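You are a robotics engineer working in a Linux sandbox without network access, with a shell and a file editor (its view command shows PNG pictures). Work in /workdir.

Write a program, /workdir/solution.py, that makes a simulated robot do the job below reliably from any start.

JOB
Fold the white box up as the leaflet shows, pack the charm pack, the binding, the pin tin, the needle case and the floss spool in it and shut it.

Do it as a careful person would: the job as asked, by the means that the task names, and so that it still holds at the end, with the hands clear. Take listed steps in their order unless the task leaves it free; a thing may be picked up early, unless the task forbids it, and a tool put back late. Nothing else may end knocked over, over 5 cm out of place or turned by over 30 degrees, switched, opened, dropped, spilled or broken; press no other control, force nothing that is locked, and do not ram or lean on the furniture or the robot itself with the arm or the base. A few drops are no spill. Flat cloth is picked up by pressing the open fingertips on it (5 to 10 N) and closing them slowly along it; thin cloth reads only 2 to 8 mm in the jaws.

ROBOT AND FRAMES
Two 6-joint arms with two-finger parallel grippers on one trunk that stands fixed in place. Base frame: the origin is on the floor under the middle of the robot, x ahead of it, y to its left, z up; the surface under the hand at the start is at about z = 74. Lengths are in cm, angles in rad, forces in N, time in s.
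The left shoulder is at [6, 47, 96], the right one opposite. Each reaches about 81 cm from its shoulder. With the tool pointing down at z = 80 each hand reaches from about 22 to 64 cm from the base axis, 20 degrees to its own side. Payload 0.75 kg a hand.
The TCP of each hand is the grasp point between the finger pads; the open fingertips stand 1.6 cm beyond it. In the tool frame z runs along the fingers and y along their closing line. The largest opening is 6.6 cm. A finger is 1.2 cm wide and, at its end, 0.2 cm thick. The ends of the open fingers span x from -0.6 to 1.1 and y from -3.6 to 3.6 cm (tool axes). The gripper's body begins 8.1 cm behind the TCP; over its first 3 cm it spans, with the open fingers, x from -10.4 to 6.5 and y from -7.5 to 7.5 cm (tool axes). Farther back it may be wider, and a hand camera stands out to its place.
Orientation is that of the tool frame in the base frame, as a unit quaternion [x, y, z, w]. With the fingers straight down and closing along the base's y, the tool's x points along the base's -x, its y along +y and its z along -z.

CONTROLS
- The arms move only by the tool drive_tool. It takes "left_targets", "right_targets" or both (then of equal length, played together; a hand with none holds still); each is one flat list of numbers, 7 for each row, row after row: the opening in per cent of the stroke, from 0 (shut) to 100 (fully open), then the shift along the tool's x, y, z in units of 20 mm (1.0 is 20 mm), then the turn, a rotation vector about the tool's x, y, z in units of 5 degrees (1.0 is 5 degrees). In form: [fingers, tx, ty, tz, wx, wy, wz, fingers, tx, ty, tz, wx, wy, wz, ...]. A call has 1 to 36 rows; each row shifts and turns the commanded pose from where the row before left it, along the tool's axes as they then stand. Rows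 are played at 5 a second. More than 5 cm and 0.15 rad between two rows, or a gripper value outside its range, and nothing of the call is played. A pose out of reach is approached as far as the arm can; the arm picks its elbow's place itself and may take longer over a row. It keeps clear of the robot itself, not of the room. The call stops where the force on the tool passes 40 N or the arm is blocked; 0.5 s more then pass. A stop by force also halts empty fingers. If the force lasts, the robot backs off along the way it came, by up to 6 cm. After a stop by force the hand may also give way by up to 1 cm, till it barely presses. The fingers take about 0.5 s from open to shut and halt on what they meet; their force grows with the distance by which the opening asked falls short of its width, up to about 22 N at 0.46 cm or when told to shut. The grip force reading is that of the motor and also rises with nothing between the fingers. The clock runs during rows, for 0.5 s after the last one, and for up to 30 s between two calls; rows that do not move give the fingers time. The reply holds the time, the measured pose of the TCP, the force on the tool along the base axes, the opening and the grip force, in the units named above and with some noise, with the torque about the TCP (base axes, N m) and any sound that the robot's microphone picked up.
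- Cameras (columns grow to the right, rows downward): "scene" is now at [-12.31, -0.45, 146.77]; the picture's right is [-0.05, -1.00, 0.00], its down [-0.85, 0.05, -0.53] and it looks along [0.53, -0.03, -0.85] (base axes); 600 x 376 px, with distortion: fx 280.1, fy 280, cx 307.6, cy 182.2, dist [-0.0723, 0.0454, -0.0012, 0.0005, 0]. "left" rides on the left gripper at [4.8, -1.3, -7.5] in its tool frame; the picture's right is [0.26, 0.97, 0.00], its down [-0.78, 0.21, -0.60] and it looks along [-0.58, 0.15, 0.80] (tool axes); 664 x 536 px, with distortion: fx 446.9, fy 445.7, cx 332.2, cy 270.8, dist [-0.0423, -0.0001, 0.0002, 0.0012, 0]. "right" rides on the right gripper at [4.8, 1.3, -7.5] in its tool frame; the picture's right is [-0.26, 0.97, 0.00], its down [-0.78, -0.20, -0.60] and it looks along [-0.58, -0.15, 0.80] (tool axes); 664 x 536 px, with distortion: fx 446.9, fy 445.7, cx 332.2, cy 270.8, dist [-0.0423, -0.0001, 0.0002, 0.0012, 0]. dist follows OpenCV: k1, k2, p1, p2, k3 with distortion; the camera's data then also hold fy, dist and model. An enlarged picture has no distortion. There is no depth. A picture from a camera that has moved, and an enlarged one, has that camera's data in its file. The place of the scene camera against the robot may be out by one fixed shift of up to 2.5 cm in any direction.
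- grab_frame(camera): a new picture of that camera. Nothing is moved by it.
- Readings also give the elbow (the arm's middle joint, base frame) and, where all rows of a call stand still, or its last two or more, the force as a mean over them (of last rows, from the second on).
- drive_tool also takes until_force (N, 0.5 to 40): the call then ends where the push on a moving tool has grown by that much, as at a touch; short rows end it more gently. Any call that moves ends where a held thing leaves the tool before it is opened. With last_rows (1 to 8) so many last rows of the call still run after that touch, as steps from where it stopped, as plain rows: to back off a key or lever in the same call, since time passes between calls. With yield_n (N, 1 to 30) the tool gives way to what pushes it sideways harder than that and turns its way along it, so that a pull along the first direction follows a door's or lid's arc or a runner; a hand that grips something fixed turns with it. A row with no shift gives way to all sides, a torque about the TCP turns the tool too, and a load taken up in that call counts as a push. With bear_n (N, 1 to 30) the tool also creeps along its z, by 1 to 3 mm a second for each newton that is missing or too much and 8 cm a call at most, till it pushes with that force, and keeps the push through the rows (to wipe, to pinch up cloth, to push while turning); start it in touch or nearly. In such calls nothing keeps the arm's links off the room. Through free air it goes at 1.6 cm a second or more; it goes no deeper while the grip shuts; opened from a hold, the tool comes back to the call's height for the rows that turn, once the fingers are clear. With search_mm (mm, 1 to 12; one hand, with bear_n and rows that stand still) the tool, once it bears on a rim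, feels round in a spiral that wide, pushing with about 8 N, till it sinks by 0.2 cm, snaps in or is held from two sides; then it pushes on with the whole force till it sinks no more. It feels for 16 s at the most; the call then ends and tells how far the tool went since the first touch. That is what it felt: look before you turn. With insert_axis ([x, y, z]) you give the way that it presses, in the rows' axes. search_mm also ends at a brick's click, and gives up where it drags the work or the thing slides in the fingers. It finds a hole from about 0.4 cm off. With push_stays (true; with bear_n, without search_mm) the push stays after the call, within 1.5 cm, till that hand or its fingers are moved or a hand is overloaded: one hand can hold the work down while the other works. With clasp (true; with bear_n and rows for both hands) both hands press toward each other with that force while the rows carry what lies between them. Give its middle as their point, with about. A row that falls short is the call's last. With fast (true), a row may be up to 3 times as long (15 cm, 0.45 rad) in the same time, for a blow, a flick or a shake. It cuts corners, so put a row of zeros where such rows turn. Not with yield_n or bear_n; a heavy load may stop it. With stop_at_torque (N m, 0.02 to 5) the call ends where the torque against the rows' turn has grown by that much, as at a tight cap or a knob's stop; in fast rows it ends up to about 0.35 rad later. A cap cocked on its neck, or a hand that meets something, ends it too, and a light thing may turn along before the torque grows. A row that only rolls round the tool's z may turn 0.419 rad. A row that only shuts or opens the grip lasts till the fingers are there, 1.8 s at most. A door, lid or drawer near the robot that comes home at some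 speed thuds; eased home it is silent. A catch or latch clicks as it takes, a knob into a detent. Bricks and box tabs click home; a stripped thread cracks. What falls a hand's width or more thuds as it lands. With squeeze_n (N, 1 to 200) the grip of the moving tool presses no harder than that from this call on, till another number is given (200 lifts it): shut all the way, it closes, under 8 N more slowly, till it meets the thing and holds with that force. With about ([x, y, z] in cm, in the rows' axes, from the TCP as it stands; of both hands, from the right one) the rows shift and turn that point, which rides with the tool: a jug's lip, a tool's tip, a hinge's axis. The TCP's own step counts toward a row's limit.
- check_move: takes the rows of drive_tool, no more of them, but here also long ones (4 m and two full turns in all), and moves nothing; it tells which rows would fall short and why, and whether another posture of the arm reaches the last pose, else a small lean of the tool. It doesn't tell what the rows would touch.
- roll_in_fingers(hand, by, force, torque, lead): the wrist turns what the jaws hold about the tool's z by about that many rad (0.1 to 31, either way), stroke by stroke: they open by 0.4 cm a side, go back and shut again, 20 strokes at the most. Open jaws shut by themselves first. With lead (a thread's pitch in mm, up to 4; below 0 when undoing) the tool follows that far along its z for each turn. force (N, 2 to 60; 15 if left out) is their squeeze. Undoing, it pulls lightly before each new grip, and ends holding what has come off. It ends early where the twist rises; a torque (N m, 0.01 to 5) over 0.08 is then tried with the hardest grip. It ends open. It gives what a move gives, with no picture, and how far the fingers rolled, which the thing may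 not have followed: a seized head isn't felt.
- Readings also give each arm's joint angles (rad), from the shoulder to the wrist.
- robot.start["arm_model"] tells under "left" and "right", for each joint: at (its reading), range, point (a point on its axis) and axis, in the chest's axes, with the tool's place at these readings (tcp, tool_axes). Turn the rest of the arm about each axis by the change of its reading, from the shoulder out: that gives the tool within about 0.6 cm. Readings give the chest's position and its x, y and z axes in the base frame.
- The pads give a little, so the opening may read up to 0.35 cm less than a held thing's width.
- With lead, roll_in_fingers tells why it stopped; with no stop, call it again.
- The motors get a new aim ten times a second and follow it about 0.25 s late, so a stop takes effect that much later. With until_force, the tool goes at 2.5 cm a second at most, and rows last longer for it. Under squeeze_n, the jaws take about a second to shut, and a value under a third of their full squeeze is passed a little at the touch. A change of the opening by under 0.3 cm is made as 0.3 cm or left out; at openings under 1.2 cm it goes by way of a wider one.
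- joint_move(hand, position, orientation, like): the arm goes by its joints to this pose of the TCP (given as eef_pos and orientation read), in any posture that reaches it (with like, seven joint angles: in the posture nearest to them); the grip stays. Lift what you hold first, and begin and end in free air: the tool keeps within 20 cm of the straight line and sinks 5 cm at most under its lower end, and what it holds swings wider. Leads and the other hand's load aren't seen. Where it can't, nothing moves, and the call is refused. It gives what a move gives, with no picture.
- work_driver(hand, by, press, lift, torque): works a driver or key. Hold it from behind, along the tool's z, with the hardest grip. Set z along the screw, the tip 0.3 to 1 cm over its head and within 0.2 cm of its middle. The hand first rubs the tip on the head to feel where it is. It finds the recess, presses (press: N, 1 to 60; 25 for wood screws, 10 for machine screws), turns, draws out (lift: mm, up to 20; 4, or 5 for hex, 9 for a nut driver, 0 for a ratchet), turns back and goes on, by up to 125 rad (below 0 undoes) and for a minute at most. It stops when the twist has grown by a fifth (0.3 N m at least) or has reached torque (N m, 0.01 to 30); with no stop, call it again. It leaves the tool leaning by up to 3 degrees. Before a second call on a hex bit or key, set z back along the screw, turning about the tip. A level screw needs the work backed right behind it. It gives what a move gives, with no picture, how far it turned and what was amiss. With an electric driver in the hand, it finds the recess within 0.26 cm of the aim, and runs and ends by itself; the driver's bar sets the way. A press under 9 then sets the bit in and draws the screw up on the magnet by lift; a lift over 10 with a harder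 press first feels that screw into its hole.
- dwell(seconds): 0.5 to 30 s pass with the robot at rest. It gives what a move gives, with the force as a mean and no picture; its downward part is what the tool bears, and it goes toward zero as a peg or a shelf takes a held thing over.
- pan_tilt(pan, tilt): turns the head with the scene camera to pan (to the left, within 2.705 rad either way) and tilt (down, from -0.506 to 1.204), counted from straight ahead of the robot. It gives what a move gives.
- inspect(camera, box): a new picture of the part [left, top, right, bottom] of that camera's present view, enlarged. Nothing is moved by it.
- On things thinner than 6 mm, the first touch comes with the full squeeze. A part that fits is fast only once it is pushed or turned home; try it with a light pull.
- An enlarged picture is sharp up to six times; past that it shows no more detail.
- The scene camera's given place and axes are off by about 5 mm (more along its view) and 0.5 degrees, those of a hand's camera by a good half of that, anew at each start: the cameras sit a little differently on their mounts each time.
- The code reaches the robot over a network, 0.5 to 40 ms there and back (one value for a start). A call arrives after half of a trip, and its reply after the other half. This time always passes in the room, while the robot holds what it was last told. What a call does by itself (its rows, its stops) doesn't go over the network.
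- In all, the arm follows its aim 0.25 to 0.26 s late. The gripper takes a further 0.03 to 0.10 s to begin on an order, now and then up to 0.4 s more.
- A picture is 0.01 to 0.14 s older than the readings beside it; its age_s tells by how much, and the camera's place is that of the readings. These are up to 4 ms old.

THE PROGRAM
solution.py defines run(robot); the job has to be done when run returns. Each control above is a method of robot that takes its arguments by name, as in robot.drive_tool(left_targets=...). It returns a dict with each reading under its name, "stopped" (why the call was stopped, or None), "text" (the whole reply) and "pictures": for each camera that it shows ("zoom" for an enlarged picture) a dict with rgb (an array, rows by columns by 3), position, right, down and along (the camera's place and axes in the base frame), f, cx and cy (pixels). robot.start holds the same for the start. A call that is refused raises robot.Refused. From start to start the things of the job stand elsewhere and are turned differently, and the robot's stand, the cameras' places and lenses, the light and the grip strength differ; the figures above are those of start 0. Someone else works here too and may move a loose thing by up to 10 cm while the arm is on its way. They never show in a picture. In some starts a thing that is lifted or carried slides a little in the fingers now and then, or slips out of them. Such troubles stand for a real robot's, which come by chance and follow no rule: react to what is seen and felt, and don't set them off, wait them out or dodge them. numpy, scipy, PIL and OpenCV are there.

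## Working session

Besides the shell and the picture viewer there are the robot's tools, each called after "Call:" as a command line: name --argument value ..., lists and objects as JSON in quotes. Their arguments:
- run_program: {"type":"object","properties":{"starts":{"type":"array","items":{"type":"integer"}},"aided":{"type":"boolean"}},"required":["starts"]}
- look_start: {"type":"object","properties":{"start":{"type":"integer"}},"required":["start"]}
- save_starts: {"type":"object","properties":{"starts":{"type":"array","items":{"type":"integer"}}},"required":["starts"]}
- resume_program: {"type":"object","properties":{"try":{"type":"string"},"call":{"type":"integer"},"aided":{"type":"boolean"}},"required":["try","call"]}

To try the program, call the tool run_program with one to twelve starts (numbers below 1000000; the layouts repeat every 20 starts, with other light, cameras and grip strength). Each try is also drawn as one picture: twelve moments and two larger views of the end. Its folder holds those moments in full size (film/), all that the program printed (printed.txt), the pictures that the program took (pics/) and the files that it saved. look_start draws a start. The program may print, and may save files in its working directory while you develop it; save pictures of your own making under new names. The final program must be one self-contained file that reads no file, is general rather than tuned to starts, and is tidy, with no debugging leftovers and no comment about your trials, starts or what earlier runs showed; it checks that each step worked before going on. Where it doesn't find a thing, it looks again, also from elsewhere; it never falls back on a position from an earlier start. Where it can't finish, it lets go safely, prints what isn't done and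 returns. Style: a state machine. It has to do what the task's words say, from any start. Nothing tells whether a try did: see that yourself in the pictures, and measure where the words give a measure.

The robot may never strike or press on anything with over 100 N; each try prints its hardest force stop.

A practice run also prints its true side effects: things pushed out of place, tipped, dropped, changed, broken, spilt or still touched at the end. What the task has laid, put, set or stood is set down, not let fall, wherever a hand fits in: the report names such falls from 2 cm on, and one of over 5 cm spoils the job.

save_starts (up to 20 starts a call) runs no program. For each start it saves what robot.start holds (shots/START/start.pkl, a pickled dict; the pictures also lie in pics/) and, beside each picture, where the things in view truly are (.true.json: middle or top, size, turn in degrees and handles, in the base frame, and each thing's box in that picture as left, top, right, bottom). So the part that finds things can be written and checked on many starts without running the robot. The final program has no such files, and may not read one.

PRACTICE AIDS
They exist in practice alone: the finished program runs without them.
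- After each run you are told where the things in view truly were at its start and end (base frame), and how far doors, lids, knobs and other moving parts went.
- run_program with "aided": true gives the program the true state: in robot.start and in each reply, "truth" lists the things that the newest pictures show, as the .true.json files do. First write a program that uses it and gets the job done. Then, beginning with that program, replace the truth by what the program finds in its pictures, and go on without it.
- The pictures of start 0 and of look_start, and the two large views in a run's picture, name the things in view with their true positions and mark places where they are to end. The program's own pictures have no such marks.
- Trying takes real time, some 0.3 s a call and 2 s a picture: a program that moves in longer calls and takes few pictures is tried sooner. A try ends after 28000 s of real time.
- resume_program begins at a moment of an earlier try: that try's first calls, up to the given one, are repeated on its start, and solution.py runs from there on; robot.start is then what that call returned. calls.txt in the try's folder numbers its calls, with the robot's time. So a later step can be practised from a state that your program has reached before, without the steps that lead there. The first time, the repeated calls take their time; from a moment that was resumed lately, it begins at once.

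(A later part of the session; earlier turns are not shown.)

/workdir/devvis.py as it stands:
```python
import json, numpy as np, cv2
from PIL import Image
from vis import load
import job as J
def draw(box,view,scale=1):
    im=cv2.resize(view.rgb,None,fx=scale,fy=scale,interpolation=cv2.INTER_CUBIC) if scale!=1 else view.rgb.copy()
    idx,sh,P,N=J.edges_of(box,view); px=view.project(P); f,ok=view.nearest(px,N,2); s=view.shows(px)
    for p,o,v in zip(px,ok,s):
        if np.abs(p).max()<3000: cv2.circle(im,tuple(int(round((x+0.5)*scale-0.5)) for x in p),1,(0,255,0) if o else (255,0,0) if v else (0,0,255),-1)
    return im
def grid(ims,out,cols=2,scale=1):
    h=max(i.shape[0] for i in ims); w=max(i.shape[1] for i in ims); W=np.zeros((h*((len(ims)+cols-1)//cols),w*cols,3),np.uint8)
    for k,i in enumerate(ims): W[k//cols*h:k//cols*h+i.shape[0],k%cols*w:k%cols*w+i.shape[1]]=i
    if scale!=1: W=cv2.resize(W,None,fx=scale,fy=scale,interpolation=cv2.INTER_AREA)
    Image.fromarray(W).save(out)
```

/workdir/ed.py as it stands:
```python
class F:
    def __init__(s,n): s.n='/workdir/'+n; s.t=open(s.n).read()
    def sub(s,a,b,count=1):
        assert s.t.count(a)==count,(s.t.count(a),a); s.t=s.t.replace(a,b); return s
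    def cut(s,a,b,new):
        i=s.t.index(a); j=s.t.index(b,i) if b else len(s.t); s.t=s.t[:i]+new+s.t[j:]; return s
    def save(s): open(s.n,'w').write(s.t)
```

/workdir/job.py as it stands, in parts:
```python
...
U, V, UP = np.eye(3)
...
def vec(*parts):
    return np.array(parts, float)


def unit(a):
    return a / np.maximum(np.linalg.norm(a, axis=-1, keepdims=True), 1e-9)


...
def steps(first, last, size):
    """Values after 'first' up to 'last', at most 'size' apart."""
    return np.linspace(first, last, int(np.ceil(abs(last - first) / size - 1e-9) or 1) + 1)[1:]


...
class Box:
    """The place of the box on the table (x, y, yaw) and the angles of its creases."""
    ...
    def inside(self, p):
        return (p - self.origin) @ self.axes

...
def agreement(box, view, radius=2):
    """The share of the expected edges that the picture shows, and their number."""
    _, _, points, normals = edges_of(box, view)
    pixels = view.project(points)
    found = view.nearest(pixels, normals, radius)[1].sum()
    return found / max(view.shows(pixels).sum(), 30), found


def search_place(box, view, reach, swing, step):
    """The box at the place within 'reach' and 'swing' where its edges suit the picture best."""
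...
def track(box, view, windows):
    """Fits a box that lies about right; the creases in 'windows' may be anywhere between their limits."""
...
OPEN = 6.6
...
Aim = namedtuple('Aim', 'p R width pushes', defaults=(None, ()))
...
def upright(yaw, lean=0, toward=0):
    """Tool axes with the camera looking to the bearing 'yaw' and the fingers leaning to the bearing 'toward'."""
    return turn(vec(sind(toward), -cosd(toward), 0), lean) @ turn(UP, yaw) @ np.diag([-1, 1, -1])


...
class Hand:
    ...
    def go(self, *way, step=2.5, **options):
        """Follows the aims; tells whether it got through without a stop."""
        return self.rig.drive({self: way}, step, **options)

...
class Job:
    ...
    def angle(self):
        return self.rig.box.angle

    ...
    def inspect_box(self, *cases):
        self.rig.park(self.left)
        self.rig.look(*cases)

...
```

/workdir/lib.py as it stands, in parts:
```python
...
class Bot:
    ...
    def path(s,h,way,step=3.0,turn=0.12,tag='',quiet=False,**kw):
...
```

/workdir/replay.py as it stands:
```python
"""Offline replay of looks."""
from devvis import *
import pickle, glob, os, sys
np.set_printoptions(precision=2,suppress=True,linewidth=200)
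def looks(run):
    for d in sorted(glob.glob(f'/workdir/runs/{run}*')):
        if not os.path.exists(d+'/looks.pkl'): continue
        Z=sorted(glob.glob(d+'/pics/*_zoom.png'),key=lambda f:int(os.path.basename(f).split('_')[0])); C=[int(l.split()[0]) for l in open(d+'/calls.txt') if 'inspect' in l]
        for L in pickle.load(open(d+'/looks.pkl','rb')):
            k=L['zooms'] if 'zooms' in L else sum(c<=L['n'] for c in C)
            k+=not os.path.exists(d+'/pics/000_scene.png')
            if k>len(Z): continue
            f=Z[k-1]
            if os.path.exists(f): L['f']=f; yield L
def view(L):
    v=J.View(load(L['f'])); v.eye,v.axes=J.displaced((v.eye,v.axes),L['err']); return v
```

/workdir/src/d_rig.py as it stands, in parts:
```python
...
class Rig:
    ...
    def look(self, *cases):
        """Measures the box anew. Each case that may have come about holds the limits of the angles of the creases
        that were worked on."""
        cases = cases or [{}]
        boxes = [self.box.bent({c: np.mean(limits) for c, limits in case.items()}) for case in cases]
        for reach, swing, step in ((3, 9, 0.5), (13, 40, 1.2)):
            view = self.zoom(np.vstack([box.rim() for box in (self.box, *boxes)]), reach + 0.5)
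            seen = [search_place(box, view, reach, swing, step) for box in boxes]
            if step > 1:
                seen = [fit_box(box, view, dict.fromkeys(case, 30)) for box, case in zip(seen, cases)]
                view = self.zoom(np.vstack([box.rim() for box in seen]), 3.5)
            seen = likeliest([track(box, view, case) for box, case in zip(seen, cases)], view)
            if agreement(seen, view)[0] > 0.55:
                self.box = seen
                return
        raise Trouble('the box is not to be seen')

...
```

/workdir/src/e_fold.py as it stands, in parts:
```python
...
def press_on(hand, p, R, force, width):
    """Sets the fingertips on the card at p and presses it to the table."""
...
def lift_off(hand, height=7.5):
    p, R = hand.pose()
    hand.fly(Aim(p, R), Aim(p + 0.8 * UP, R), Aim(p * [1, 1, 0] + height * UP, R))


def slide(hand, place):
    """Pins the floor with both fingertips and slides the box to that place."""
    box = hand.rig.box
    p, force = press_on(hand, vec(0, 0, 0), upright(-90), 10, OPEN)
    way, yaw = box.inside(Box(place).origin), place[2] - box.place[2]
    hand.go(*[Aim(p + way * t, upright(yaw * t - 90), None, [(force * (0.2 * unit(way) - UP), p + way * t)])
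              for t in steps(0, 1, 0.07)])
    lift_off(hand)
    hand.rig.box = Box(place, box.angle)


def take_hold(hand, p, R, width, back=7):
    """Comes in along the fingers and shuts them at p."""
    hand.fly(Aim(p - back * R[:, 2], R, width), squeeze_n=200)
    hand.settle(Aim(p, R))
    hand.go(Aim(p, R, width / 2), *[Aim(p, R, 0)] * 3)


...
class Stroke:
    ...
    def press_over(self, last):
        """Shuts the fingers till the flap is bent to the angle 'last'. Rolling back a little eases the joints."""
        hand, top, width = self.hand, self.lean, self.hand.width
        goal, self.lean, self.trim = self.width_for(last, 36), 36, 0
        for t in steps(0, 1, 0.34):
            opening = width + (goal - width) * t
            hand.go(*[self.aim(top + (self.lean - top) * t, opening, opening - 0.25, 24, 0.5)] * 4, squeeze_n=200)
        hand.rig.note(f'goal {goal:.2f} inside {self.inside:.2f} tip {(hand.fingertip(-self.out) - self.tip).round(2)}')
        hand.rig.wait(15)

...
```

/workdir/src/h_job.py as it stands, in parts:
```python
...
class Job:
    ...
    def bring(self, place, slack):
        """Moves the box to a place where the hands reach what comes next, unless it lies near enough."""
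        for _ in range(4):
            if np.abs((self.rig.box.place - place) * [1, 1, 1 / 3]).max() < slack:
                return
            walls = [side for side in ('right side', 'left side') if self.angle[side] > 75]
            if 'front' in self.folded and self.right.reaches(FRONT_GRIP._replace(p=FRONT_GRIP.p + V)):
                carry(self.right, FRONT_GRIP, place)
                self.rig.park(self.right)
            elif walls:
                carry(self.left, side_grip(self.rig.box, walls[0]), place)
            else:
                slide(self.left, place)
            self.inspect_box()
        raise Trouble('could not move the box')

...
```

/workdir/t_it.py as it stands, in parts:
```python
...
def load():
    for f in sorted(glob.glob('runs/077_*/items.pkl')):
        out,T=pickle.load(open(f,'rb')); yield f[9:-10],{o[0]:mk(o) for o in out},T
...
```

```bash
cd /workdir; python3 show.py 085_start7 490 520; ls runs/085_start7/pics | tail -5; tail -12 runs/085_start7/log.txt; python3 show.py 085_start3 34 75
```

```text
##### 085_start7
[490] put_in r p=[20.7 -18.1 6.2] e=[0. -0.1 -0.7] F=[1 1 -5] w=5.4 g=24 | 
[491] put_in r p=[-3.4 2.9 6.4] e=[0.2 -0.3 -0.5] F=[-7 -16 2] w=5.4 g=24 | 
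[492] put_in r p=[-3.6 3.2 6.9] e=[0. 0. -0.] F=[-6 -18 1] w=5.4 g=24 | 
[493] put_in r p=[-3.6 3.3 3.5] e=[0. 0. 0.] F=[1 2 4] w=5.4 g=24 | 
[494] put_in r p=[-3.7 3.3 1.] e=[-0.1 0. 0.1] F=[-4 -12 8] w=5.4 g=24 | 
[495] let_go r p=[-3.8 0.1 6.7] e=[-0.2 -0.3 -0.6] F=[6 14 -3] w=6.31 g=0 | box[33. 11.5 -5.4] 
== pack @495
[496] pack r p=[2.4 -37.9 28.2] e=[-0.1 -0. 0.2] F=[3 4 -2] w=6.31 g=0 | 
Traceback (most recent call last):
 File "/workdir/dev.py", line 91, in run
 log(f'== {name} @{D.n}'); s=getattr(job,name)(); name=s and s.__name__
 ~~~~~~~~~~~~~~~~~^^
 File "/workdir/job.py", line 1539, in pack
 self.inspect_box()
 ~~~~~~~~~~~~~~~~^^
 File "/workdir/job.py", line 1375, in inspect_box
 self.rig.look(*cases)
 ~~~~~~~~~~~~~^^^^^^^^
 File "/workdir/dev.py", line 58, in look
 t=time.process_time(); before=self.box; r=look0(self,*a,**kw); b=self.box; e=b.place-true_place()
 ~~~~~^^^^^^^^^^^^^^
 File "/workdir/job.py", line 686, in look
 raise Trouble('the box is not to be seen')
job.Trouble: the box is not to be seen


552_zoom.png
553_zoom.json
553_zoom.png
554_zoom.json
554_zoom.png
    self.inspect_box()
    ~~~~~~~~~~~~~~~~^^
  File "/workdir/job.py", line 1375, in inspect_box
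    self.rig.look(*cases)
    ~~~~~~~~~~~~~^^^^^^^^
  File "/workdir/dev.py", line 58, in look
    t=time.process_time(); before=self.box; r=look0(self,*a,**kw); b=self.box; e=b.place-true_place()
                                              ~~~~~^^^^^^^^^^^^^^
  File "/workdir/job.py", line 686, in look
    raise Trouble('the box is not to be seen')
job.Trouble: the box is not to be seen

##### 085_start3
[34] align_scene inspect | 
== fold_sides @34
[35] press_on l p=[0.1 0. 7.5] e=[0.1 0. -0.] F=[-4 9 1] w=6.6 g=0 | 
[36] press_on l p=[0.1 -0.1 1.1] e=[0.1 -0.1 -0.1] F=[2 -1 3] w=6.6 g=0 | 
[37] press_on l p=[0. -0.1 0.3] e=[0. -0.1 0.2] F=[1 -1 14] w=6.55 g=0 | 
[38] press_on l p=[-0. -0.1 0.3] e=[-0. 0. 0.] F=[-4 8 10] w=6.58 g=0 | 
[39] slide l p=[1.4 -3. 0.3] e=[0.3 -0. 0.] F=[-5 12 16] w=6.51 g=0 | box[44.6 19.7 21.2] 
[40] lift_off l p=[1.5 -3.1 7.2] e=[0. -0.1 -0.3] F=[-1 1 -4] w=6.6 g=0 | 
 LOOK 1.2s place=[45.1 20. 21.9] err=[0.4 0.41 0.94] 
[45] press_on l p=[0.1 0.3 7.7] e=[0.1 0.3 0.2] F=[-6 9 2] w=6.6 g=0 | 
[46] press_on l p=[-0.1 -0.1 1.2] e=[-0.1 -0.1 0.] F=[2 -1 3] w=6.6 g=0 | 
[47] press_on l p=[0. 0.1 0.3] e=[0. 0.1 0.2] F=[-7 9 16] w=6.6 g=0 | 
[48] press_on l p=[0. 0.1 0.3] e=[-0. 0. -0.] F=[-2 1 10] w=6.6 g=0 | 
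[49] slide l p=[-0.2 0.8 0.3] e=[0. -0.4 0.] F=[0 -7 7] w=6.58 g=0 | box[44.2 21.4 20.3] 
[50] lift_off l p=[-0.1 0.8 7.2] e=[0. -0. -0.3] F=[0 1 -5] w=6.6 g=0 | 
 LOOK 1.1s place=[44.6 21.7 21.1] err=[0.36 0.33 0.54] 
[55] press_on l p=[0.4 0.2 7.7] e=[0.4 0.2 0.2] F=[-5 8 2] w=6.6 g=0 | 
[56] press_on l p=[-0.1 -0.1 1.3] e=[-0.1 -0.1 0.1] F=[1 -1 2] w=6.6 g=0 | 
[57] press_on l p=[-0.1 -0.1 0.3] e=[-0.1 -0.1 0.2] F=[-6 4 16] w=6.53 g=0 | 
[58] press_on l p=[-0.1 -0.1 0.3] e=[-0. 0. 0.] F=[-4 5 8] w=6.6 g=0 | 
[59] press_on l p=[-0.1 -0.1 0.3] e=[-0. -0. 0.] F=[0 -2 13] w=6.55 g=0 | 
[60] slide l p=[-0.3 -0.8 0.3] e=[0.1 -0. 0.1] F=[-3 11 17] w=6.53 g=0 | box[44.6 19.5 18.7] 
[61] lift_off l p=[-0.3 -0.5 7.4] e=[0. 0.2 -0.1] F=[0 0 -5] w=6.6 g=0 | 
 LOOK 1.1s place=[45.1 19.8 19.5] err=[0.38 0.36 0.54] 
[66] press_on l p=[0.1 0.2 7.6] e=[0.1 0.2 0.1] F=[-6 9 1] w=6.6 g=0 | 
[67] press_on l p=[0.2 -0.1 1.4] e=[0.2 -0.1 0.2] F=[2 -1 2] w=6.6 g=0 | 
[68] press_on l p=[-0. -0.1 0.3] e=[-0. -0.1 0.2] F=[-2 3 16] w=6.58 g=0 | 
[69] press_on l p=[-0. -0.1 0.3] e=[-0. 0. 0.] F=[-3 5 10] w=6.58 g=0 | 
[70] slide l p=[-0.3 1. 0.3] e=[-0.2 -0.3 0.] F=[3 -11 7] w=6.6 g=0 | box[44.2 20.7 18.] 
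[71] lift_off l p=[-0.4 1. 7.] e=[-0.1 -0. -0.5] F=[0 1 -6] w=6.6 g=0 | 
 LOOK 1.1s place=[44.6 21. 18.6] err=[0.43 0.31 0.71] Ls=1(-0)
Traceback (most recent call last):
 File "/workdir/dev.py", line 91, in run
 log(f'== {name} @{D.n}'); s=getattr(job,name)(); name=s and s.__name__
 ~~~~~~~~~~~~~~~~~^^
 File "/workdir/job.py", line 1409, in fold_sides
 self.bring(place, slack)
 ~~~~~~~~~~^^^^^^^^^^^^^^
 File "/workdir/job.py", line 1391, in bring
 raise Trouble('could not move the box')
job.Trouble: could not move the box
```

```bash
cd /workdir; ls runs/085_start7/pics | sort -n | tail -12; cat > /tmp/a.py <<'E'
import sys; sys.path.insert(0,'/workdir')
from replay import *
import pickle
L=list(looks('085_start7'))[-1]
print(L['n'],L['place'],L['ang'],L['seen'])
Z=sorted(glob.glob('runs/085_start7/pics/*_zoom.png'),key=lambda f:int(os.path.basename(f).split('_')[0]))
ims=[]
for f in Z[-3:]:
    L2=dict(L,f=f); v=view(L2)
    b=J.Box((33,11.5,-5.4),L['ang']); b2=J.Box(*L['seen'])
    s=J.track(J.search_place(b2,v,3,9,0.5),v,{})
    print(f,J.agreement(b,v),J.agreement(b2,v),J.agreement(s,v),s.place)
    ims.append(draw(s,v))
ims.append(draw(J.Box(*L['seen']),view(L))); print(J.agreement(J.Box(*L['seen']),view(L)))
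grid(ims,'/tmp/o.png')
E
python3 /tmp/a.py
```

```text
537_zoom.json
537_zoom.png
538_zoom.json
538_zoom.png
540_right.json
540_right.png
552_zoom.json
552_zoom.png
553_zoom.json
553_zoom.png
554_zoom.json
554_zoom.png
483 [33.2 11.5 -5. ] {'left front ear': 89.6, 'left side': 89.2, 'inner': 98.9, 'top': 80.1, 'front': 89.5, 'left back ear': 86.2, 'back': 48.6, 'right front ear': 89.6, 'lid': 44.2, 'left wing': 87.5, 'right back ear': 87.1, 'right side': 88.8, 'right wing': 84.9, 'tuck': 62.9} (array([33.74, 11.96, -4.82]), {'front': 90, 'top': 80, 'inner': 100, 'back': np.float64(54.248886432660086), 'lid': np.float64(41.53163666548153), 'tuck': np.float64(66.34056659073939), 'left side': np.float64(89.16303177790222), 'left front ear': 90, 'left back ear': np.float64(87.66190443852625), 'left wing': np.float64(82.92514357229501), 'right side': np.float64(89.67938270414578), 'right front ear': 90, 'right back ear': np.float64(87.49155181773344), 'right wing': np.float64(85.77335024853623)})
runs/085_start7/pics/552_zoom.png (np.float64(0.11864406779661017), np.int64(63)) (np.float64(0.49353049907578556), np.int64(267)) (np.float64(0.5370370370370371), np.int64(290)) [33.57 11.92 -4.81]
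runs/085_start7/pics/553_zoom.png (np.float64(0.2629558541266795), np.int64(137)) (np.float64(0.5476635514018692), np.int64(293)) (np.float64(0.5509433962264151), np.int64(292)) [33.57 11.95 -4.85]
runs/085_start7/pics/554_zoom.png (np.float64(0.10674157303370786), np.int64(57)) (np.float64(0.5009208103130756), np.int64(272)) (np.float64(0.5369003690036901), np.int64(291)) [33.56 11.93 -4.84]
(np.float64(0.5591985428051002), np.int64(307))
```

View /tmp/o.png

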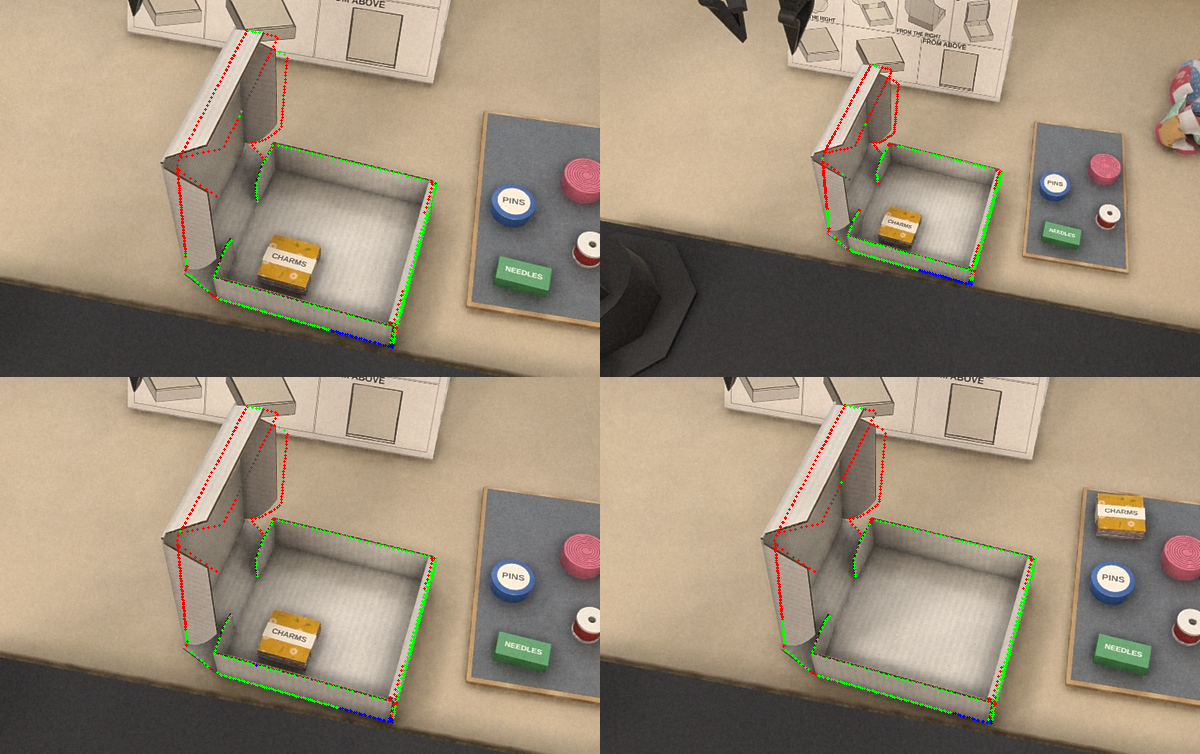

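```bash
cd /workdir; python3 - <<'E'
from ed import F
F('src/d_rig.py').sub('''        cases = cases or [{}]
''','''        sagging = {c: self.box.angle[c] + vec(-6, 6) for c in ('back', 'lid') if self.box.angle['back'] > 15}
        cases = [{**sagging, **case} for case in cases or [{}]]
''').save()
F('src/e_fold.py').cut('def slide(hand, place):','def take_hold','''def slide(hand, place):
    """Pins the floor with both fingertips and slides the box to that place. They stand across the forearm, whose
    soft roll lets both of them bear."""
    box = hand.rig.box
    shoulder = box.inside(hand.arm.points[0])
    bearing = np.degrees(np.arctan2(-shoulder[1], -shoulder[0]))
    p, force = press_on(hand, vec(0, 0, 0), upright(bearing), 16, OPEN)
    way, yaw = box.inside(Box(place).origin), place[2] - box.place[2]
    hand.go(*[Aim(p + way * t, upright(bearing + yaw * t), None, [(force * (0.2 * unit(way) - UP), p + way * t)])
              for t in steps(0, 1, 0.07)])
    lift_off(hand)
    hand.rig.box = Box(place, box.angle)


''').save()
E
python3 build.py; cat > solution.py <<'E'
import sys; sys.path.insert(0,'/workdir')
import dev
def script(job):
    for pl in ((44.5,21,-5),(40,21,10),(44,21,-12)):
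        dev.J.slide(job.left,pl); job.inspect_box(); print(pl,job.rig.box.place.round(1))
def run(robot): dev.run(robot,script=script)
E
for i in $(seq 0 19); do python3 - <<E
import json,glob
for f in glob.glob('/workdir/shots/$i/pics/*scene.true.json')[:1]:
    T=json.load(open(f)); T=T if isinstance(T,list) else T.get('things',T)
    print($i,[(t['centre'][:2],t['yaw']) for t in T if t['name']=='white box'])
E
done
```

```text
0 [([43.1, 22.2], -6.0)]
1 [([42.2, 22.7], -7.0)]
2 [([42.6, 18.3], -7.0)]
3 [([41.9, 22.9], 24.0)]
4 [([43.8, 21.2], 20.0)]
5 [([41.9, 21.8], 20.0)]
6 [([44.7, 20.9], 0.0)]
7 [([43.0, 21.7], 7.0)]
8 [([45.5, 19.2], -12.0)]
9 [([42.2, 22.7], 17.0)]
10 [([46.5, 22.2], -7.0)]
11 [([44.2, 22.6], 12.0)]
12 [([42.2, 21.7], 14.0)]
13 [([41.8, 20.5], -9.0)]
14 [([45.5, 19.2], -7.0)]
15 [([42.1, 21.2], 12.0)]
16 [([41.7, 22.3], 0.0)]
17 [([44.8, 18.5], 5.0)]
18 [([41.8, 19.7], -11.0)]
19 [([42.2, 18.9], 16.0)]
```

Call:
resume_program --try "runs/085_start3" --call 34 --aided true

```text
start 3: the program ran to its end; ended at 85 s after 34 calls; force stops 2, the hardest at 40 N; side effects: none; picture: runs/086_start3/film.png
truly, at the start (base frame, cm): white box middle [41.9, 22.9, 74.1], turned 24.0 degrees; charm pack middle [52.8, -8.3, 75.7], turned -83.0 degrees; white box inside top [41.8, 23.0, 74.3], turned 24.0 degrees; binding middle [48.2, -16.0, 75.9], turned -87.0 degrees; pin tin middle [42.8, -8.3, 75.7], turned -87.0 degrees; needle case middle [33.9, -10.2, 75.6], turned -93.0 degrees; floss spool middle [38.7, -17.0, 76.0], turned -87.0 degrees; white box left side middle [31.3, 18.3, 74.1], turned to 0.0 degrees (shut 90.0, open 0.0); kit box parts board middle [44.0, -12.2, 74.4], turned -87.0 degrees;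 white box front wall middle [46.7, 11.8, 74.1], turned to -0.0 degrees (shut 90.0, open 0.0); white box left front ear middle [36.2, 7.1, 74.1], turned to -0.0 degrees (shut 90.0, open 0.0); white box left back ear middle [26.5, 29.3, 74.1], turned to 0.0 degrees (shut 90.0, open 0.0); white box back wall middle [37.1, 34.0, 74.1], turned to -0.0 degrees (shut 90.0, open 0.0); white box wall top middle [47.8, 9.3, 74.1], turned to -0.0 degrees (shut 90.0, open 0.0); white box right side middle [52.5, 27.5, 74.1], turned to 0.0 degrees (shut 90.0, open 0.0); white box inner wall middle [48.9, 6.8, 74.1], turned to 0.0 degrees (shut 90.0, open 0.0)
truly, at the end (base frame, cm): white box middle [40.1, 20.3, 74.1], turned 20.0 degrees; charm pack middle [52.8, -8.3, 75.7], turned -83.0 degrees; white box inside top [40.1, 20.5, 74.3], turned 20.0 degrees; binding middle [48.2, -16.0, 75.9], turned -87.0 degrees; pin tin middle [42.8, -8.3, 75.7], turned -87.0 degrees; needle case middle [33.9, -10.2, 75.6], turned -93.0 degrees; floss spool middle [38.7, -17.0, 76.0], turned -87.0 degrees; white box back wall middle [35.9, 31.7, 74.1], turned to 0.0 degrees (shut 90.0, open 0.0); white box left back ear middle [25.1, 27.6, 74.2], turned to 0.1 degrees (shut 90.0, open 0.0); white box lid middle [32.0, 42.5, 74.1], turned to -0.0 degrees (shut 90.0, open 0.0); white box right back ear middle [46.8, 35.6, 74.2], turned to 0.4 degrees (shut 90.0, open 0.0); kit box parts board middle [44.0, -12.2, 74.4], turned -87.0 degrees; white box left lid wing middle [21.9, 39.1, 74.2], turned to 0.0 degrees (shut 90.0, open 0.0); white box right lid wing middle [41.8, 46.5, 74.2], turned to 0.0 degrees (shut 90.0, open 0.0); white box left side middle [29.3, 16.3, 74.2], turned to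 0.3 degrees (shut 90.0, open 0.0); white box right side middle [51.0, 24.3, 74.2], turned to 0.3 degrees (shut 90.0, open 0.0)
truly, parts that move: white box left side turns from 90 (shut) to 0 (open) degrees: 0 at the start, 0 to 0.3 on the way, 0.3 at the end; white box front wall turns from 90 (shut) to 0 (open) degrees: -0 at the start, -0 to 0.2 on the way, 0.1 at the end; white box left front ear turns from 90 (shut) to 0 (open) degrees: -0 at the start, -0 to 0.2 on the way, 0.2 at the end; white box left back ear turns from 90 (shut) to 0 (open) degrees: 0 at the start, 0 to 0.1 on the way, 0.1 at the end; white box back wall turns from 90 (shut) to 0 (open) degrees: -0 at the start, -0 to 0.1 on the way, 0 at the end; white box wall top turns from 90 (shut) to 0 (open) degrees: -0 at the start, -0 to -0 on the way, -0 at the end; white box right side turns from 90 (shut) to 0 (open) degrees: 0 at the start, 0 to 0.3 on the way, 0.3 at the end; white box inner wall turns from 90 (shut) to 0 (open) degrees: 0 at the start, 0 to 0 on the way, 0 at the end
resumed (np.float64(0.003999999999999976), -85, '085_start3', 34)
(44.5, 21, -5) [43.  22.5 23.5]
(40, 21, 10) [40.3 20.6 21.2]
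(44, 21, -12) [40.6 20.6 20.9]
```

```bash
cd /workdir; python3 show.py 086_start3 34 75; grep -n "carry\|slide" runs/08[34]*/log.txt | grep slide | cut -c1-200 | head -30
```

```text
##### 086_start3
[35] press_on l p=[0.2 -0.2 7.3] e=[0.2 -0.2 -0.2] F=[-4 8 2] w=6.6 g=0 | box[41.9 22.9 23.5] 
[36] press_on l p=[0. -0. 1.1] e=[0. -0. -0.1] F=[2 -1 3] w=6.6 g=0 | 
[37] press_on l p=[-0. 0. 0.3] e=[-0. 0. 0.2] F=[-1 2 14] w=6.6 g=0 | 
[38] press_on l p=[-0. 0. 0.3] e=[-0. 0. 0.] F=[5 -8 11] w=6.6 g=0 | 
[39] press_on l p=[-0. 0. 0.3] e=[-0. 0. 0.] F=[5 -6 13] w=6.6 g=0 | 
[40] press_on l p=[-0. 0. 0.3] e=[-0. 0. 0.] F=[7 -9 16] w=6.6 g=0 | 
[41] slide l p=[0.1 -0.6 0.3] e=[-1. 2.3 0.] F=[1 -2 3] w=6.58 g=0 STOP in row 7 (left hand): the force on the tool passed its limit at 40 N (the readings | box[42.6 22.2
[42] lift_off l p=[0. -0.5 7.2] e=[-0.1 0.2 -0.3] F=[-1 1 -5] w=6.6 g=0 | 
 LOOK 1.2s place=[43. 22.5 23.5] err=[0.39 0.33 0.72] 
[47] press_on l p=[0.1 0.2 7.3] e=[0.1 0.2 -0.2] F=[-4 8 1] w=6.6 g=0 | 
[48] press_on l p=[-0.1 -0. 1.3] e=[-0.1 -0. 0.1] F=[2 -1 2] w=6.6 g=0 | 
[49] press_on l p=[-0.1 0. 0.3] e=[-0.1 0. 0.2] F=[-6 10 12] w=6.58 g=0 | 
[50] press_on l p=[-0.1 0. 0.3] e=[-0. 0. 0.] F=[6 -8 9] w=6.55 g=0 | 
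[51] press_on l p=[-0.1 0. 0.3] e=[-0. 0. 0.] F=[4 -3 15] w=6.55 g=0 | 
[52] press_on l p=[-0.1 0. 0.3] e=[-0. 0. 0.] F=[5 -5 18] w=6.55 g=0 | 
[53] slide l p=[-3.8 -0.2 0.4] e=[-0.4 0. 0.1] F=[12 -2 20] w=6.6 g=0 | box[39.9 20.3 20.5] 
[54] lift_off l p=[-3.7 -0.3 7.1] e=[0.1 -0.1 -0.4] F=[0 1 -5] w=6.6 g=0 | 
 LOOK 0.4s place=[40.3 20.6 21.2] err=[0.44 0.32 0.75] 
[57] press_on l p=[0.2 0.1 7.8] e=[0.2 0.1 0.3] F=[-4 8 1] w=6.6 g=0 | 
[58] press_on l p=[-0.1 0. 1.] e=[-0.1 0. -0.2] F=[1 0 3] w=6.6 g=0 | 
[59] press_on l p=[-0.1 -0. 0.3] e=[-0.1 -0. 0.2] F=[-2 3 13] w=6.6 g=0 | 
[60] press_on l p=[-0.1 -0. 0.3] e=[-0. 0. 0.] F=[3 -3 12] w=6.6 g=0 | 
[61] press_on l p=[-0.1 -0. 0.3] e=[-0. 0. 0.] F=[5 -4 15] w=6.6 g=0 | 
[62] press_on l p=[-0.1 -0. 0.3] e=[-0. 0. -0.] F=[2 -1 17] w=6.6 g=0 | 
[63] slide l p=[0.2 -0.3 0.3] e=[-3.2 0.7 0.] F=[2 -2 2] w=6.6 g=0 STOP in row 4 (left hand): the force on the tool passed its limit at 40 N (the readings | box[40.1 20.3
[64] lift_off l p=[0.1 -0.1 7.] e=[-0.2 0.2 -0.5] F=[0 1 -4] w=6.6 g=0 | 
 LOOK 1.1s place=[40.6 20.6 20.9] err=[0.47 0.33 0.74] 

runs/084_start3/log.txt:110:[97] slide:748 l p=[-5.5 -3.5  0.4] e=[-0.9 -0.9  0.1] F=[ 9 -2  9] w=6.6 g=0 | box[43.6 20.   8.7] 
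runs/084_start8/log.txt:110:[98] slide:748 l p=[-5.2  1.2  0.3] e=[-0.   0.1  0. ] F=[11 -2  5] w=6.61 g=1 | box[ 45.5  20.7 -17.8] 
```

```bash
cd /workdir; python3 show.py 08 | grep -A2 "#####" | grep -v "^find_blank\|^--" | cut -c1-330 | grep -B1 "^fold_sides: @3[0-9]"; python3 show.py 079 | grep -A2 "#####" | grep -v "^find_blank\|^--" | cut -c1-330
```

```text
##### 079_start0
fold_sides: @34 Ls16(-1) E-0.1,0.5,1.0 @45 Ls32(-1)^69 @55 Ls70(+0)^137 @69 [bent 164 first 146 radius 2.7] LB-4(+0) LF-4(+0) Ls83(-1)^143 @92 [bent 162 first 146 radius 3.1] @115 mv [bent 163 first 147 radius 3.2] LB-31(+0)^-9 LF-30(-1)^-9 Ls93(-1)^156 @146 mv Ls90(-1) Rs10(-1) @164 Rs19(-2)^53 @175 Rs34(-5)^73 @185 Rs71(+2)^13
##### 079_start2
fold_sides: @34 E0.2,0.2,1.0 @44 Ls10(-1) @54 !61F Ls18(-1)^45 @66 Ls34(-1)^72 @76 LB-5(+0) LF-6(+0) Ls85(-1)^142 @92 [bent 164 first 146 radius 3.1] @115 mv [bent 164 first 148 radius 3.2] LB-36(+0)^-13 LF-36(-1)^-13 Ls94(-1)^158 @145 mv Ls89(-1) Rs7(-1) @164 Rs18(-2)^50 @175 Rs32(-4)^69 @187 Rs71(+2)^136 @205 [bent 153 first 1
##### 079_start4
fold_sides: @34 E0.1,-0.1,-0.2 @45 Ls14(-1)^39 @55 Ls27(-1)^62 @66 Ls38(+0)^80 @76 Ls82(-1)^139 @90 mv [bent 162 first 146 radius 3.2] LB-38(-1)^-6 LF-37(+0)^-6 Ls95(-1)^159 @120 mv Ls90(-1) Rs8(-1) @138 Rs17(-1)^49 @150 Rs31(-4)^68 @161 Rs40(+10)^84 @173 mv Rs83(+2)^140 @196 [bent 158 first 144 radius 3.0] @220 mv [bent 165 fir
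##### 079_start5
fold_sides: @34 Ls14(-1)^40 E-0.1,0.3,0.7 @44 Ls28(-1)^62 @55 Ls38(+0)^81 @67 Ls69(-1)^138 @80 [bent 153 first 141 radius 2.5] LB-14(+0) LF-14(+0) Ls89(-2)^148 @104 mv Rs5(-1) @128 Rs16(-2)^48 @139 Rs28(-4)^65 @151 mv !167H !168H !169H Rs61(+5)^118 @174 [bent 157 first 139 radius 2.6] RB-27(+0)^-3 RF-26(+0)^-3 Rs92(+1)^155 @197Traceback (most recent call last):
  File "/workdir/show.py", line 4, in <module>
    L=open(d+'/log.txt').read().split('\n'); print('#####',d[14:])
      ~~~~^^^^^^^^^^^^^^
FileNotFoundError: [Errno 2] No such file or directory: '/workdir/runs/080_start107/log.txt'
```

```bash
cd /workdir; for r in 083 084; do python3 show.py $r | grep -A2 "#####" | grep -v "^find_blank\|^--" | cut -c1-420; done; python3 show.py 084_start3 34 80
```

```text
##### 083_start0
raise_back: @378 mv Fw90(+2) Iw99(+1) LB83(+0) LF89(-2) Ls89(+0) RB87(+0) RF89(-2) Rs89(+1) E0.1,0.5,1.1 Bw40(+1)^92 Fw90(-3) Lid19(+0)^40 E0.1,0.8,0.5 @402
fold_wings: @402 LW86(-3)^145 Lid15(-1) Tk-17(-1)
##### 084_start1
fold_sides: @34 Ls11(-1) E0.1,-0.3,-0.2 @44 Ls23(-1)^54 @55 Ls37(-1)^78 @65 Ls84(-1)^141 @82 !90F [bent 159 first 146 radius 3.0] LB-17(+0)^0 LF-18(+0)^0 Ls89(-1)^150 @105 mv Rs5(-1) @125 Rs15(-1)^47 @136 Rs31(-3)^67 @146 Rs40(+9)^84 @156 RB-3(+0) RF-3(+0) Rs85(+1)^142 @171 [bent 158 first 146 radius 2.9] @195 mv [bent 165 first 147 radius 3.0] RB-39(+0)^-10 RF-38(-1)^-10 Rs95(+1)^160 @226
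##### 084_start3
fold_sides: @34 E0.4,0.2,0.9 @45 !51F @56 @67 Ls7(-1) @78 Ls21(-2)^49 @91 mv Ls33(-1)^73 @110 LB-1(+5) Ls68(-1)^135 @123 !133F [bent 169 first 146 radius 2.7] LB-2(+1) Ls80(-1)^140 @149 mv !163F [bent 175 first 156 radius 3.4] @180 mv !195F [bent 160 first 146 radius 3.1] LB-13(-7)^-4 LF-13(+0)^-4 Ls88(-1)^148 @211 mv Rs4(-1) @230 Rs16(-2)^48 @242 Rs31(-4)^69 @252 Rs67(+4)^132 @267 [bent 153 first 143 radius 2.7] RB-
##### 084_start6
fold_sides: @34 Ls15(-1)^41 E0.3,0.3,0.4 @44 Ls29(-1)^64 @56 Ls41(-1)^86 @66 Ls84(-1)^141 @80 [bent 165 first 146 radius 3.1] @103 mv !118F [bent 165 first 145 radius 3.1] LB-40(+0)^-3 LF-40(-1)^-3 Ls95(-1)^160 @133 mv Ls90(-1) Rs8(-1) @151 Rs17(-2)^50 @162 Rs30(-4)^66 @173 mv Rs70(+2)^134 @194 [bent 153 first 145 radius 2.8] RB-11(+0) RF-11(+0) Rs88(+1)^146 @217
##### 084_start7
fold_sides: @34 Ls15(-1)^41 E0.5,0.3,0.7 @45 Ls30(-1)^66 @55 Ls69(-1)^137 @71 [bent 162 first 143 radius 2.7] Ls82(-1)^141 @94 [bent 166 first 145 radius 3.1] @117 mv !130F !132F [bent 160 first 150 radius 3.0] @148 !155F [bent 168 first 146 radius 3.2] LB-41(+0)^-5 LF-41(+0)^-5 Ls95(-1)^161 @171 mv Ls89(-1) Rs9(-1) @190 Rs21(-2)^53 @201 Rs36(+15)^76 @212 !216F Rs75(+2)^130 @227 mv !238F [bent 159 first 146 radius 3.
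##### 084_start8
fold_sides: @34 Ls14(+0)^40 E-0.5,0.4,0.8 @45 Ls31(-1)^68 @55 Ls69(+0)^138 @69 !77F [bent 171 first 140 radius 2.7] Ls72(+0)^135 @93 mv [bent 153 first 144 radius 2.8] LB-13(+0) LF-14(+0) Ls88(-1)^148 @124 mv Rs9(-1) @142 Rs21(-2)^53 @156 Rs34(-5)^73 @166 Rs70(+2)^137 @181 [bent 153 first 146 radius 2.7] RB-8(+0) RF-8(+0) Rs87(+1)^144 @205
##### 084_start9
fold_sides: @34 Ls12(+0)^40 E0.1,0.1,0.4 @44 Ls23(-1)^57 @55 Ls35(-1)^76 @67 LB-5(+0) LF-5(+0) Ls84(-1)^142 @81 mv [bent 156 first 146 radius 3.0] @112 [bent 161 first 146 radius 3.1] LB-20(-1)^-10 LF-20(+0)^-10 Ls90(-1)^151 @135 mv Rs4(-1) @154 Rs15(-1)^46 @165 !170F Rs30(-4) @175 mv Rs41(+8)^84 @193 RB-3(+0) RF-3(+0) Rs85(+1)^142 @208 [bent 157 first 146 radius 3.0] RB-18(+0)^-8 RF-18(+0)^-4 Rs90(+1)^150 @232
##### 084_start3
[34] align_scene inspect | 
== fold_sides @34
[35] set_down l p=[-11.4 -0.1 7.6] e=[-0.1 -0.1 0.1] F=[-2 9 1] w=6.6 g=0 | 
[36] set_down l p=[-11.3 -0.2 1.1] e=[0. -0.2 -0.1] F=[0 -3 3] w=6.6 g=0 | 
[37] set_down l p=[-11.3 -0.1 0.3] e=[0.1 -0.1 0.4] F=[0 0 25] w=6.58 g=0 | 
[38] set_down l p=[-10.9 -0.1 0.2] e=[0. -0. -0.] F=[-2 5 19] w=5.82 g=6 | 
[39] set_down l p=[-10.9 -0.1 0.2] e=[-0. -0. -0.] F=[-1 2 22] w=5.82 g=6 | 
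[40] roll_edge l p=[-7.6 0.4 1.5] e=[2.5 0.5 -0.7] F=[-2 -2 18] w=3.68 g=0 | box[44.6 23.9 19.9] 
[41] let_go l p=[-8.8 0.4 2.2] e=[1.9 0.5 -0.1] F=[9 -5 11] w=6.49 g=0 | 
[42] let_go l p=[-11.2 -0.1 0.5] e=[0.1 -0. 0.] F=[1 -4 -3] w=6.55 g=0 | box[43.6 23.2 19.8] 
[43] lift_off l p=[-11. -0.3 7.2] e=[0.1 -0.2 -0.3] F=[-1 2 -4] w=6.55 g=0 | 
 LOOK 0.3s place=[44. 23.5 20.4] err=[0.4 0.25 0.9] Ls=0(-0)
== fold_sides @45
[46] set_down l p=[-10.9 -0.2 7.6] e=[0.5 -0.2 0.1] F=[-2 7 2] w=6.55 g=0 | 
[47] set_down l p=[-11.5 0.1 1.1] e=[-0.1 0.1 -0.1] F=[2 -1 2] w=6.55 g=0 | 
[48] set_down l p=[-11.3 -0.2 0.3] e=[0. -0.2 0.4] F=[-4 10 22] w=6.53 g=0 | box[43.7 23. 19.7] 
[49] set_down l p=[-11. -0.2 0.2] e=[-0.1 0. 0.] F=[-2 5 19] w=5.66 g=6 | 
[50] set_down l p=[-11. -0.2 0.2] e=[-0.1 0. 0.] F=[0 0 24] w=5.66 g=7 | 
[51] roll_edge l p=[-10.7 -0.1 0.2] e=[-0.6 0.1 -1.9] F=[0 1 -1] w=6.39 g=1 STOP in row 3 (left hand): the force on the tool passed its limit at 40 N (the readings | box[
[52] let_go l p=[-10.4 -0.1 2.2] e=[0.4 0.1 -0.1] F=[-5 3 18] w=6.35 g=0 | 
[53] let_go l p=[-11.2 -0.2 0.5] e=[0.1 0. 0.] F=[4 -5 -1] w=6.6 g=0 | box[43.9 23. 19.3] 
[54] lift_off l p=[-11.3 -0. 7.1] e=[-0.1 0.2 -0.4] F=[0 2 -5] w=6.58 g=0 | 
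 LOOK 0.3s place=[44.3 23.3 19.8] err=[0.38 0.3 0.7] Ls=0(-0)
== fold_sides @56
[57] set_down l p=[-11.4 0.2 7.8] e=[-0.1 0.2 0.3] F=[-3 7 1] w=6.58 g=0 | 
[58] set_down l p=[-11.4 -0.2 1.3] e=[-0. -0.2 0.1] F=[-1 -1 3] w=6.58 g=0 | 
[59] set_down l p=[-11.4 -0. 0.3] e=[-0. -0. 0.4] F=[-3 4 21] w=6.55 g=0 | 
[60] set_down l p=[-11.1 -0. 0.2] e=[-0.1 0. -0.] F=[-3 2 20] w=5.73 g=6 | 
[61] set_down l p=[-11. -0. 0.2] e=[-0.1 0. 0.] F=[-3 4 23] w=5.73 g=7 | 
[62] roll_edge l p=[-7.7 0.6 1.5] e=[2.4 0.7 -0.7] F=[-2 -3 18] w=3.68 g=0 | box[46.5 24. 15.6] 
[63] let_go l p=[-9. 0.7 2.2] e=[1.8 0.7 -0.1] F=[10 -7 8] w=6.51 g=0 | 
[64] let_go l p=[-11.3 -0. 0.5] e=[0.1 0. -0.] F=[4 -5 -3] w=6.55 g=0 | box[45.5 23.3 15.7] 
[65] lift_off l p=[-11.3 0.1 7.3] e=[-0. 0.1 -0.2] F=[-1 1 -6] w=6.55 g=0 | 
 LOOK 0.3s place=[45.9 23.6 16.5] err=[0.41 0.29 0.69] Ls=-0(-0)
== fold_sides @67
[68] set_down l p=[-11. -0. 8.1] e=[0.4 -0. 0.6] F=[-3 7 0] w=6.55 g=0 | 
[69] set_down l p=[-11.5 -0. 0.9] e=[-0.1 -0. -0.3] F=[1 -2 3] w=6.55 g=0 | 
[70] set_down l p=[-11.4 -0.2 1.1] e=[-0.1 -0.2 -0.1] F=[-2 2 -3] w=6.55 g=0 | 
[71] set_down l p=[-11.5 -0.1 0.3] e=[-0.1 -0.1 0.4] F=[-2 3 23] w=6.53 g=0 | 
[72] set_down l p=[-11.3 -0.1 0.2] e=[-0.2 0. 0.] F=[-5 5 23] w=5.59 g=7 | box[45.3 23.2 15.7] 
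[73] roll_edge l p=[-8.4 1. 1.5] e=[1.8 1.1 -0.6] F=[-7 2 22] w=3.63 g=0 | box[47.7 24.5 12.4] Ls=6 Fw=1 
[74] let_go l p=[-9.5 0.9 2.2] e=[1.4 1. -0.1] F=[7 -3 11] w=6.46 g=0 | 
[75] let_go l p=[-11.5 0.2 0.6] e=[0. 0.4 0.1] F=[5 -7 -4] w=6.6 g=0 | box[46.5 24.2 15.9] 
[76] lift_off l p=[-11.5 0.6 7.5] e=[0. 0.3 -0.] F=[-1 0 -4] w=6.6 g=0 | Ls=8 
 LOOK 0.3s place=[46.9 24.6 16.6] err=[0.42 0.36 0.75] Ls=6(-1)
== fold_sides @78
[79] set_down l p=[-11.1 0.2 7.7] e=[0.2 0.2 0.2] F=[-4 7 1] w=6.6 g=0 | 
[80] set_down l p=[-11.2 -0.4 1.2] e=[0.1 -0.4 -0.] F=[2 1 3] w=6.6 g=0 | 
```

```bash
cd /workdir; python3 - <<'E'
from ed import F
F('src/e_fold.py').cut('def slide(hand, place):','def take_hold','''def slide(hand, place):
    """Pins the floor with both fingertips and slides the box to that place. It cannot be turned that way."""
    box, R = hand.rig.box, upright(-90)
    p, force = press_on(hand, vec(0, 0, 0), R, 9, OPEN)
    way = box.inside(Box(place).origin)
    hand.go(*[Aim(p + way * t, R, None, [(force * (0.2 * unit(way) - UP), p + way * t)]) for t in steps(0, 1, 0.07)])
    lift_off(hand)
    hand.rig.box = Box((*place[:2], box.place[2]), box.angle)


''').sub("opening - 0.25, 24, 0.5)","opening - 0.25, 22, 0.5)").save()
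F('src/h_job.py').sub('''        for _ in range(4):
            if np.abs((self.rig.box.place - place) * [1, 1, 1 / 3]).max() < slack:
                return
            walls = [side for side in ('right side', 'left side') if self.angle[side] > 75]
''','''        for _ in range(5):
            walls = [side for side in ('right side', 'left side') if self.angle[side] > 75]
            if np.abs((self.rig.box.place - place) * [1, 1, bool(walls) / 3]).max() < slack:
                return
''').save()
E
python3 build.py; cat > solution.py <<'E'
import sys; sys.path.insert(0,'/workdir')
import dev
def run(robot): dev.run(robot)
E
```

```text
(no output)
```

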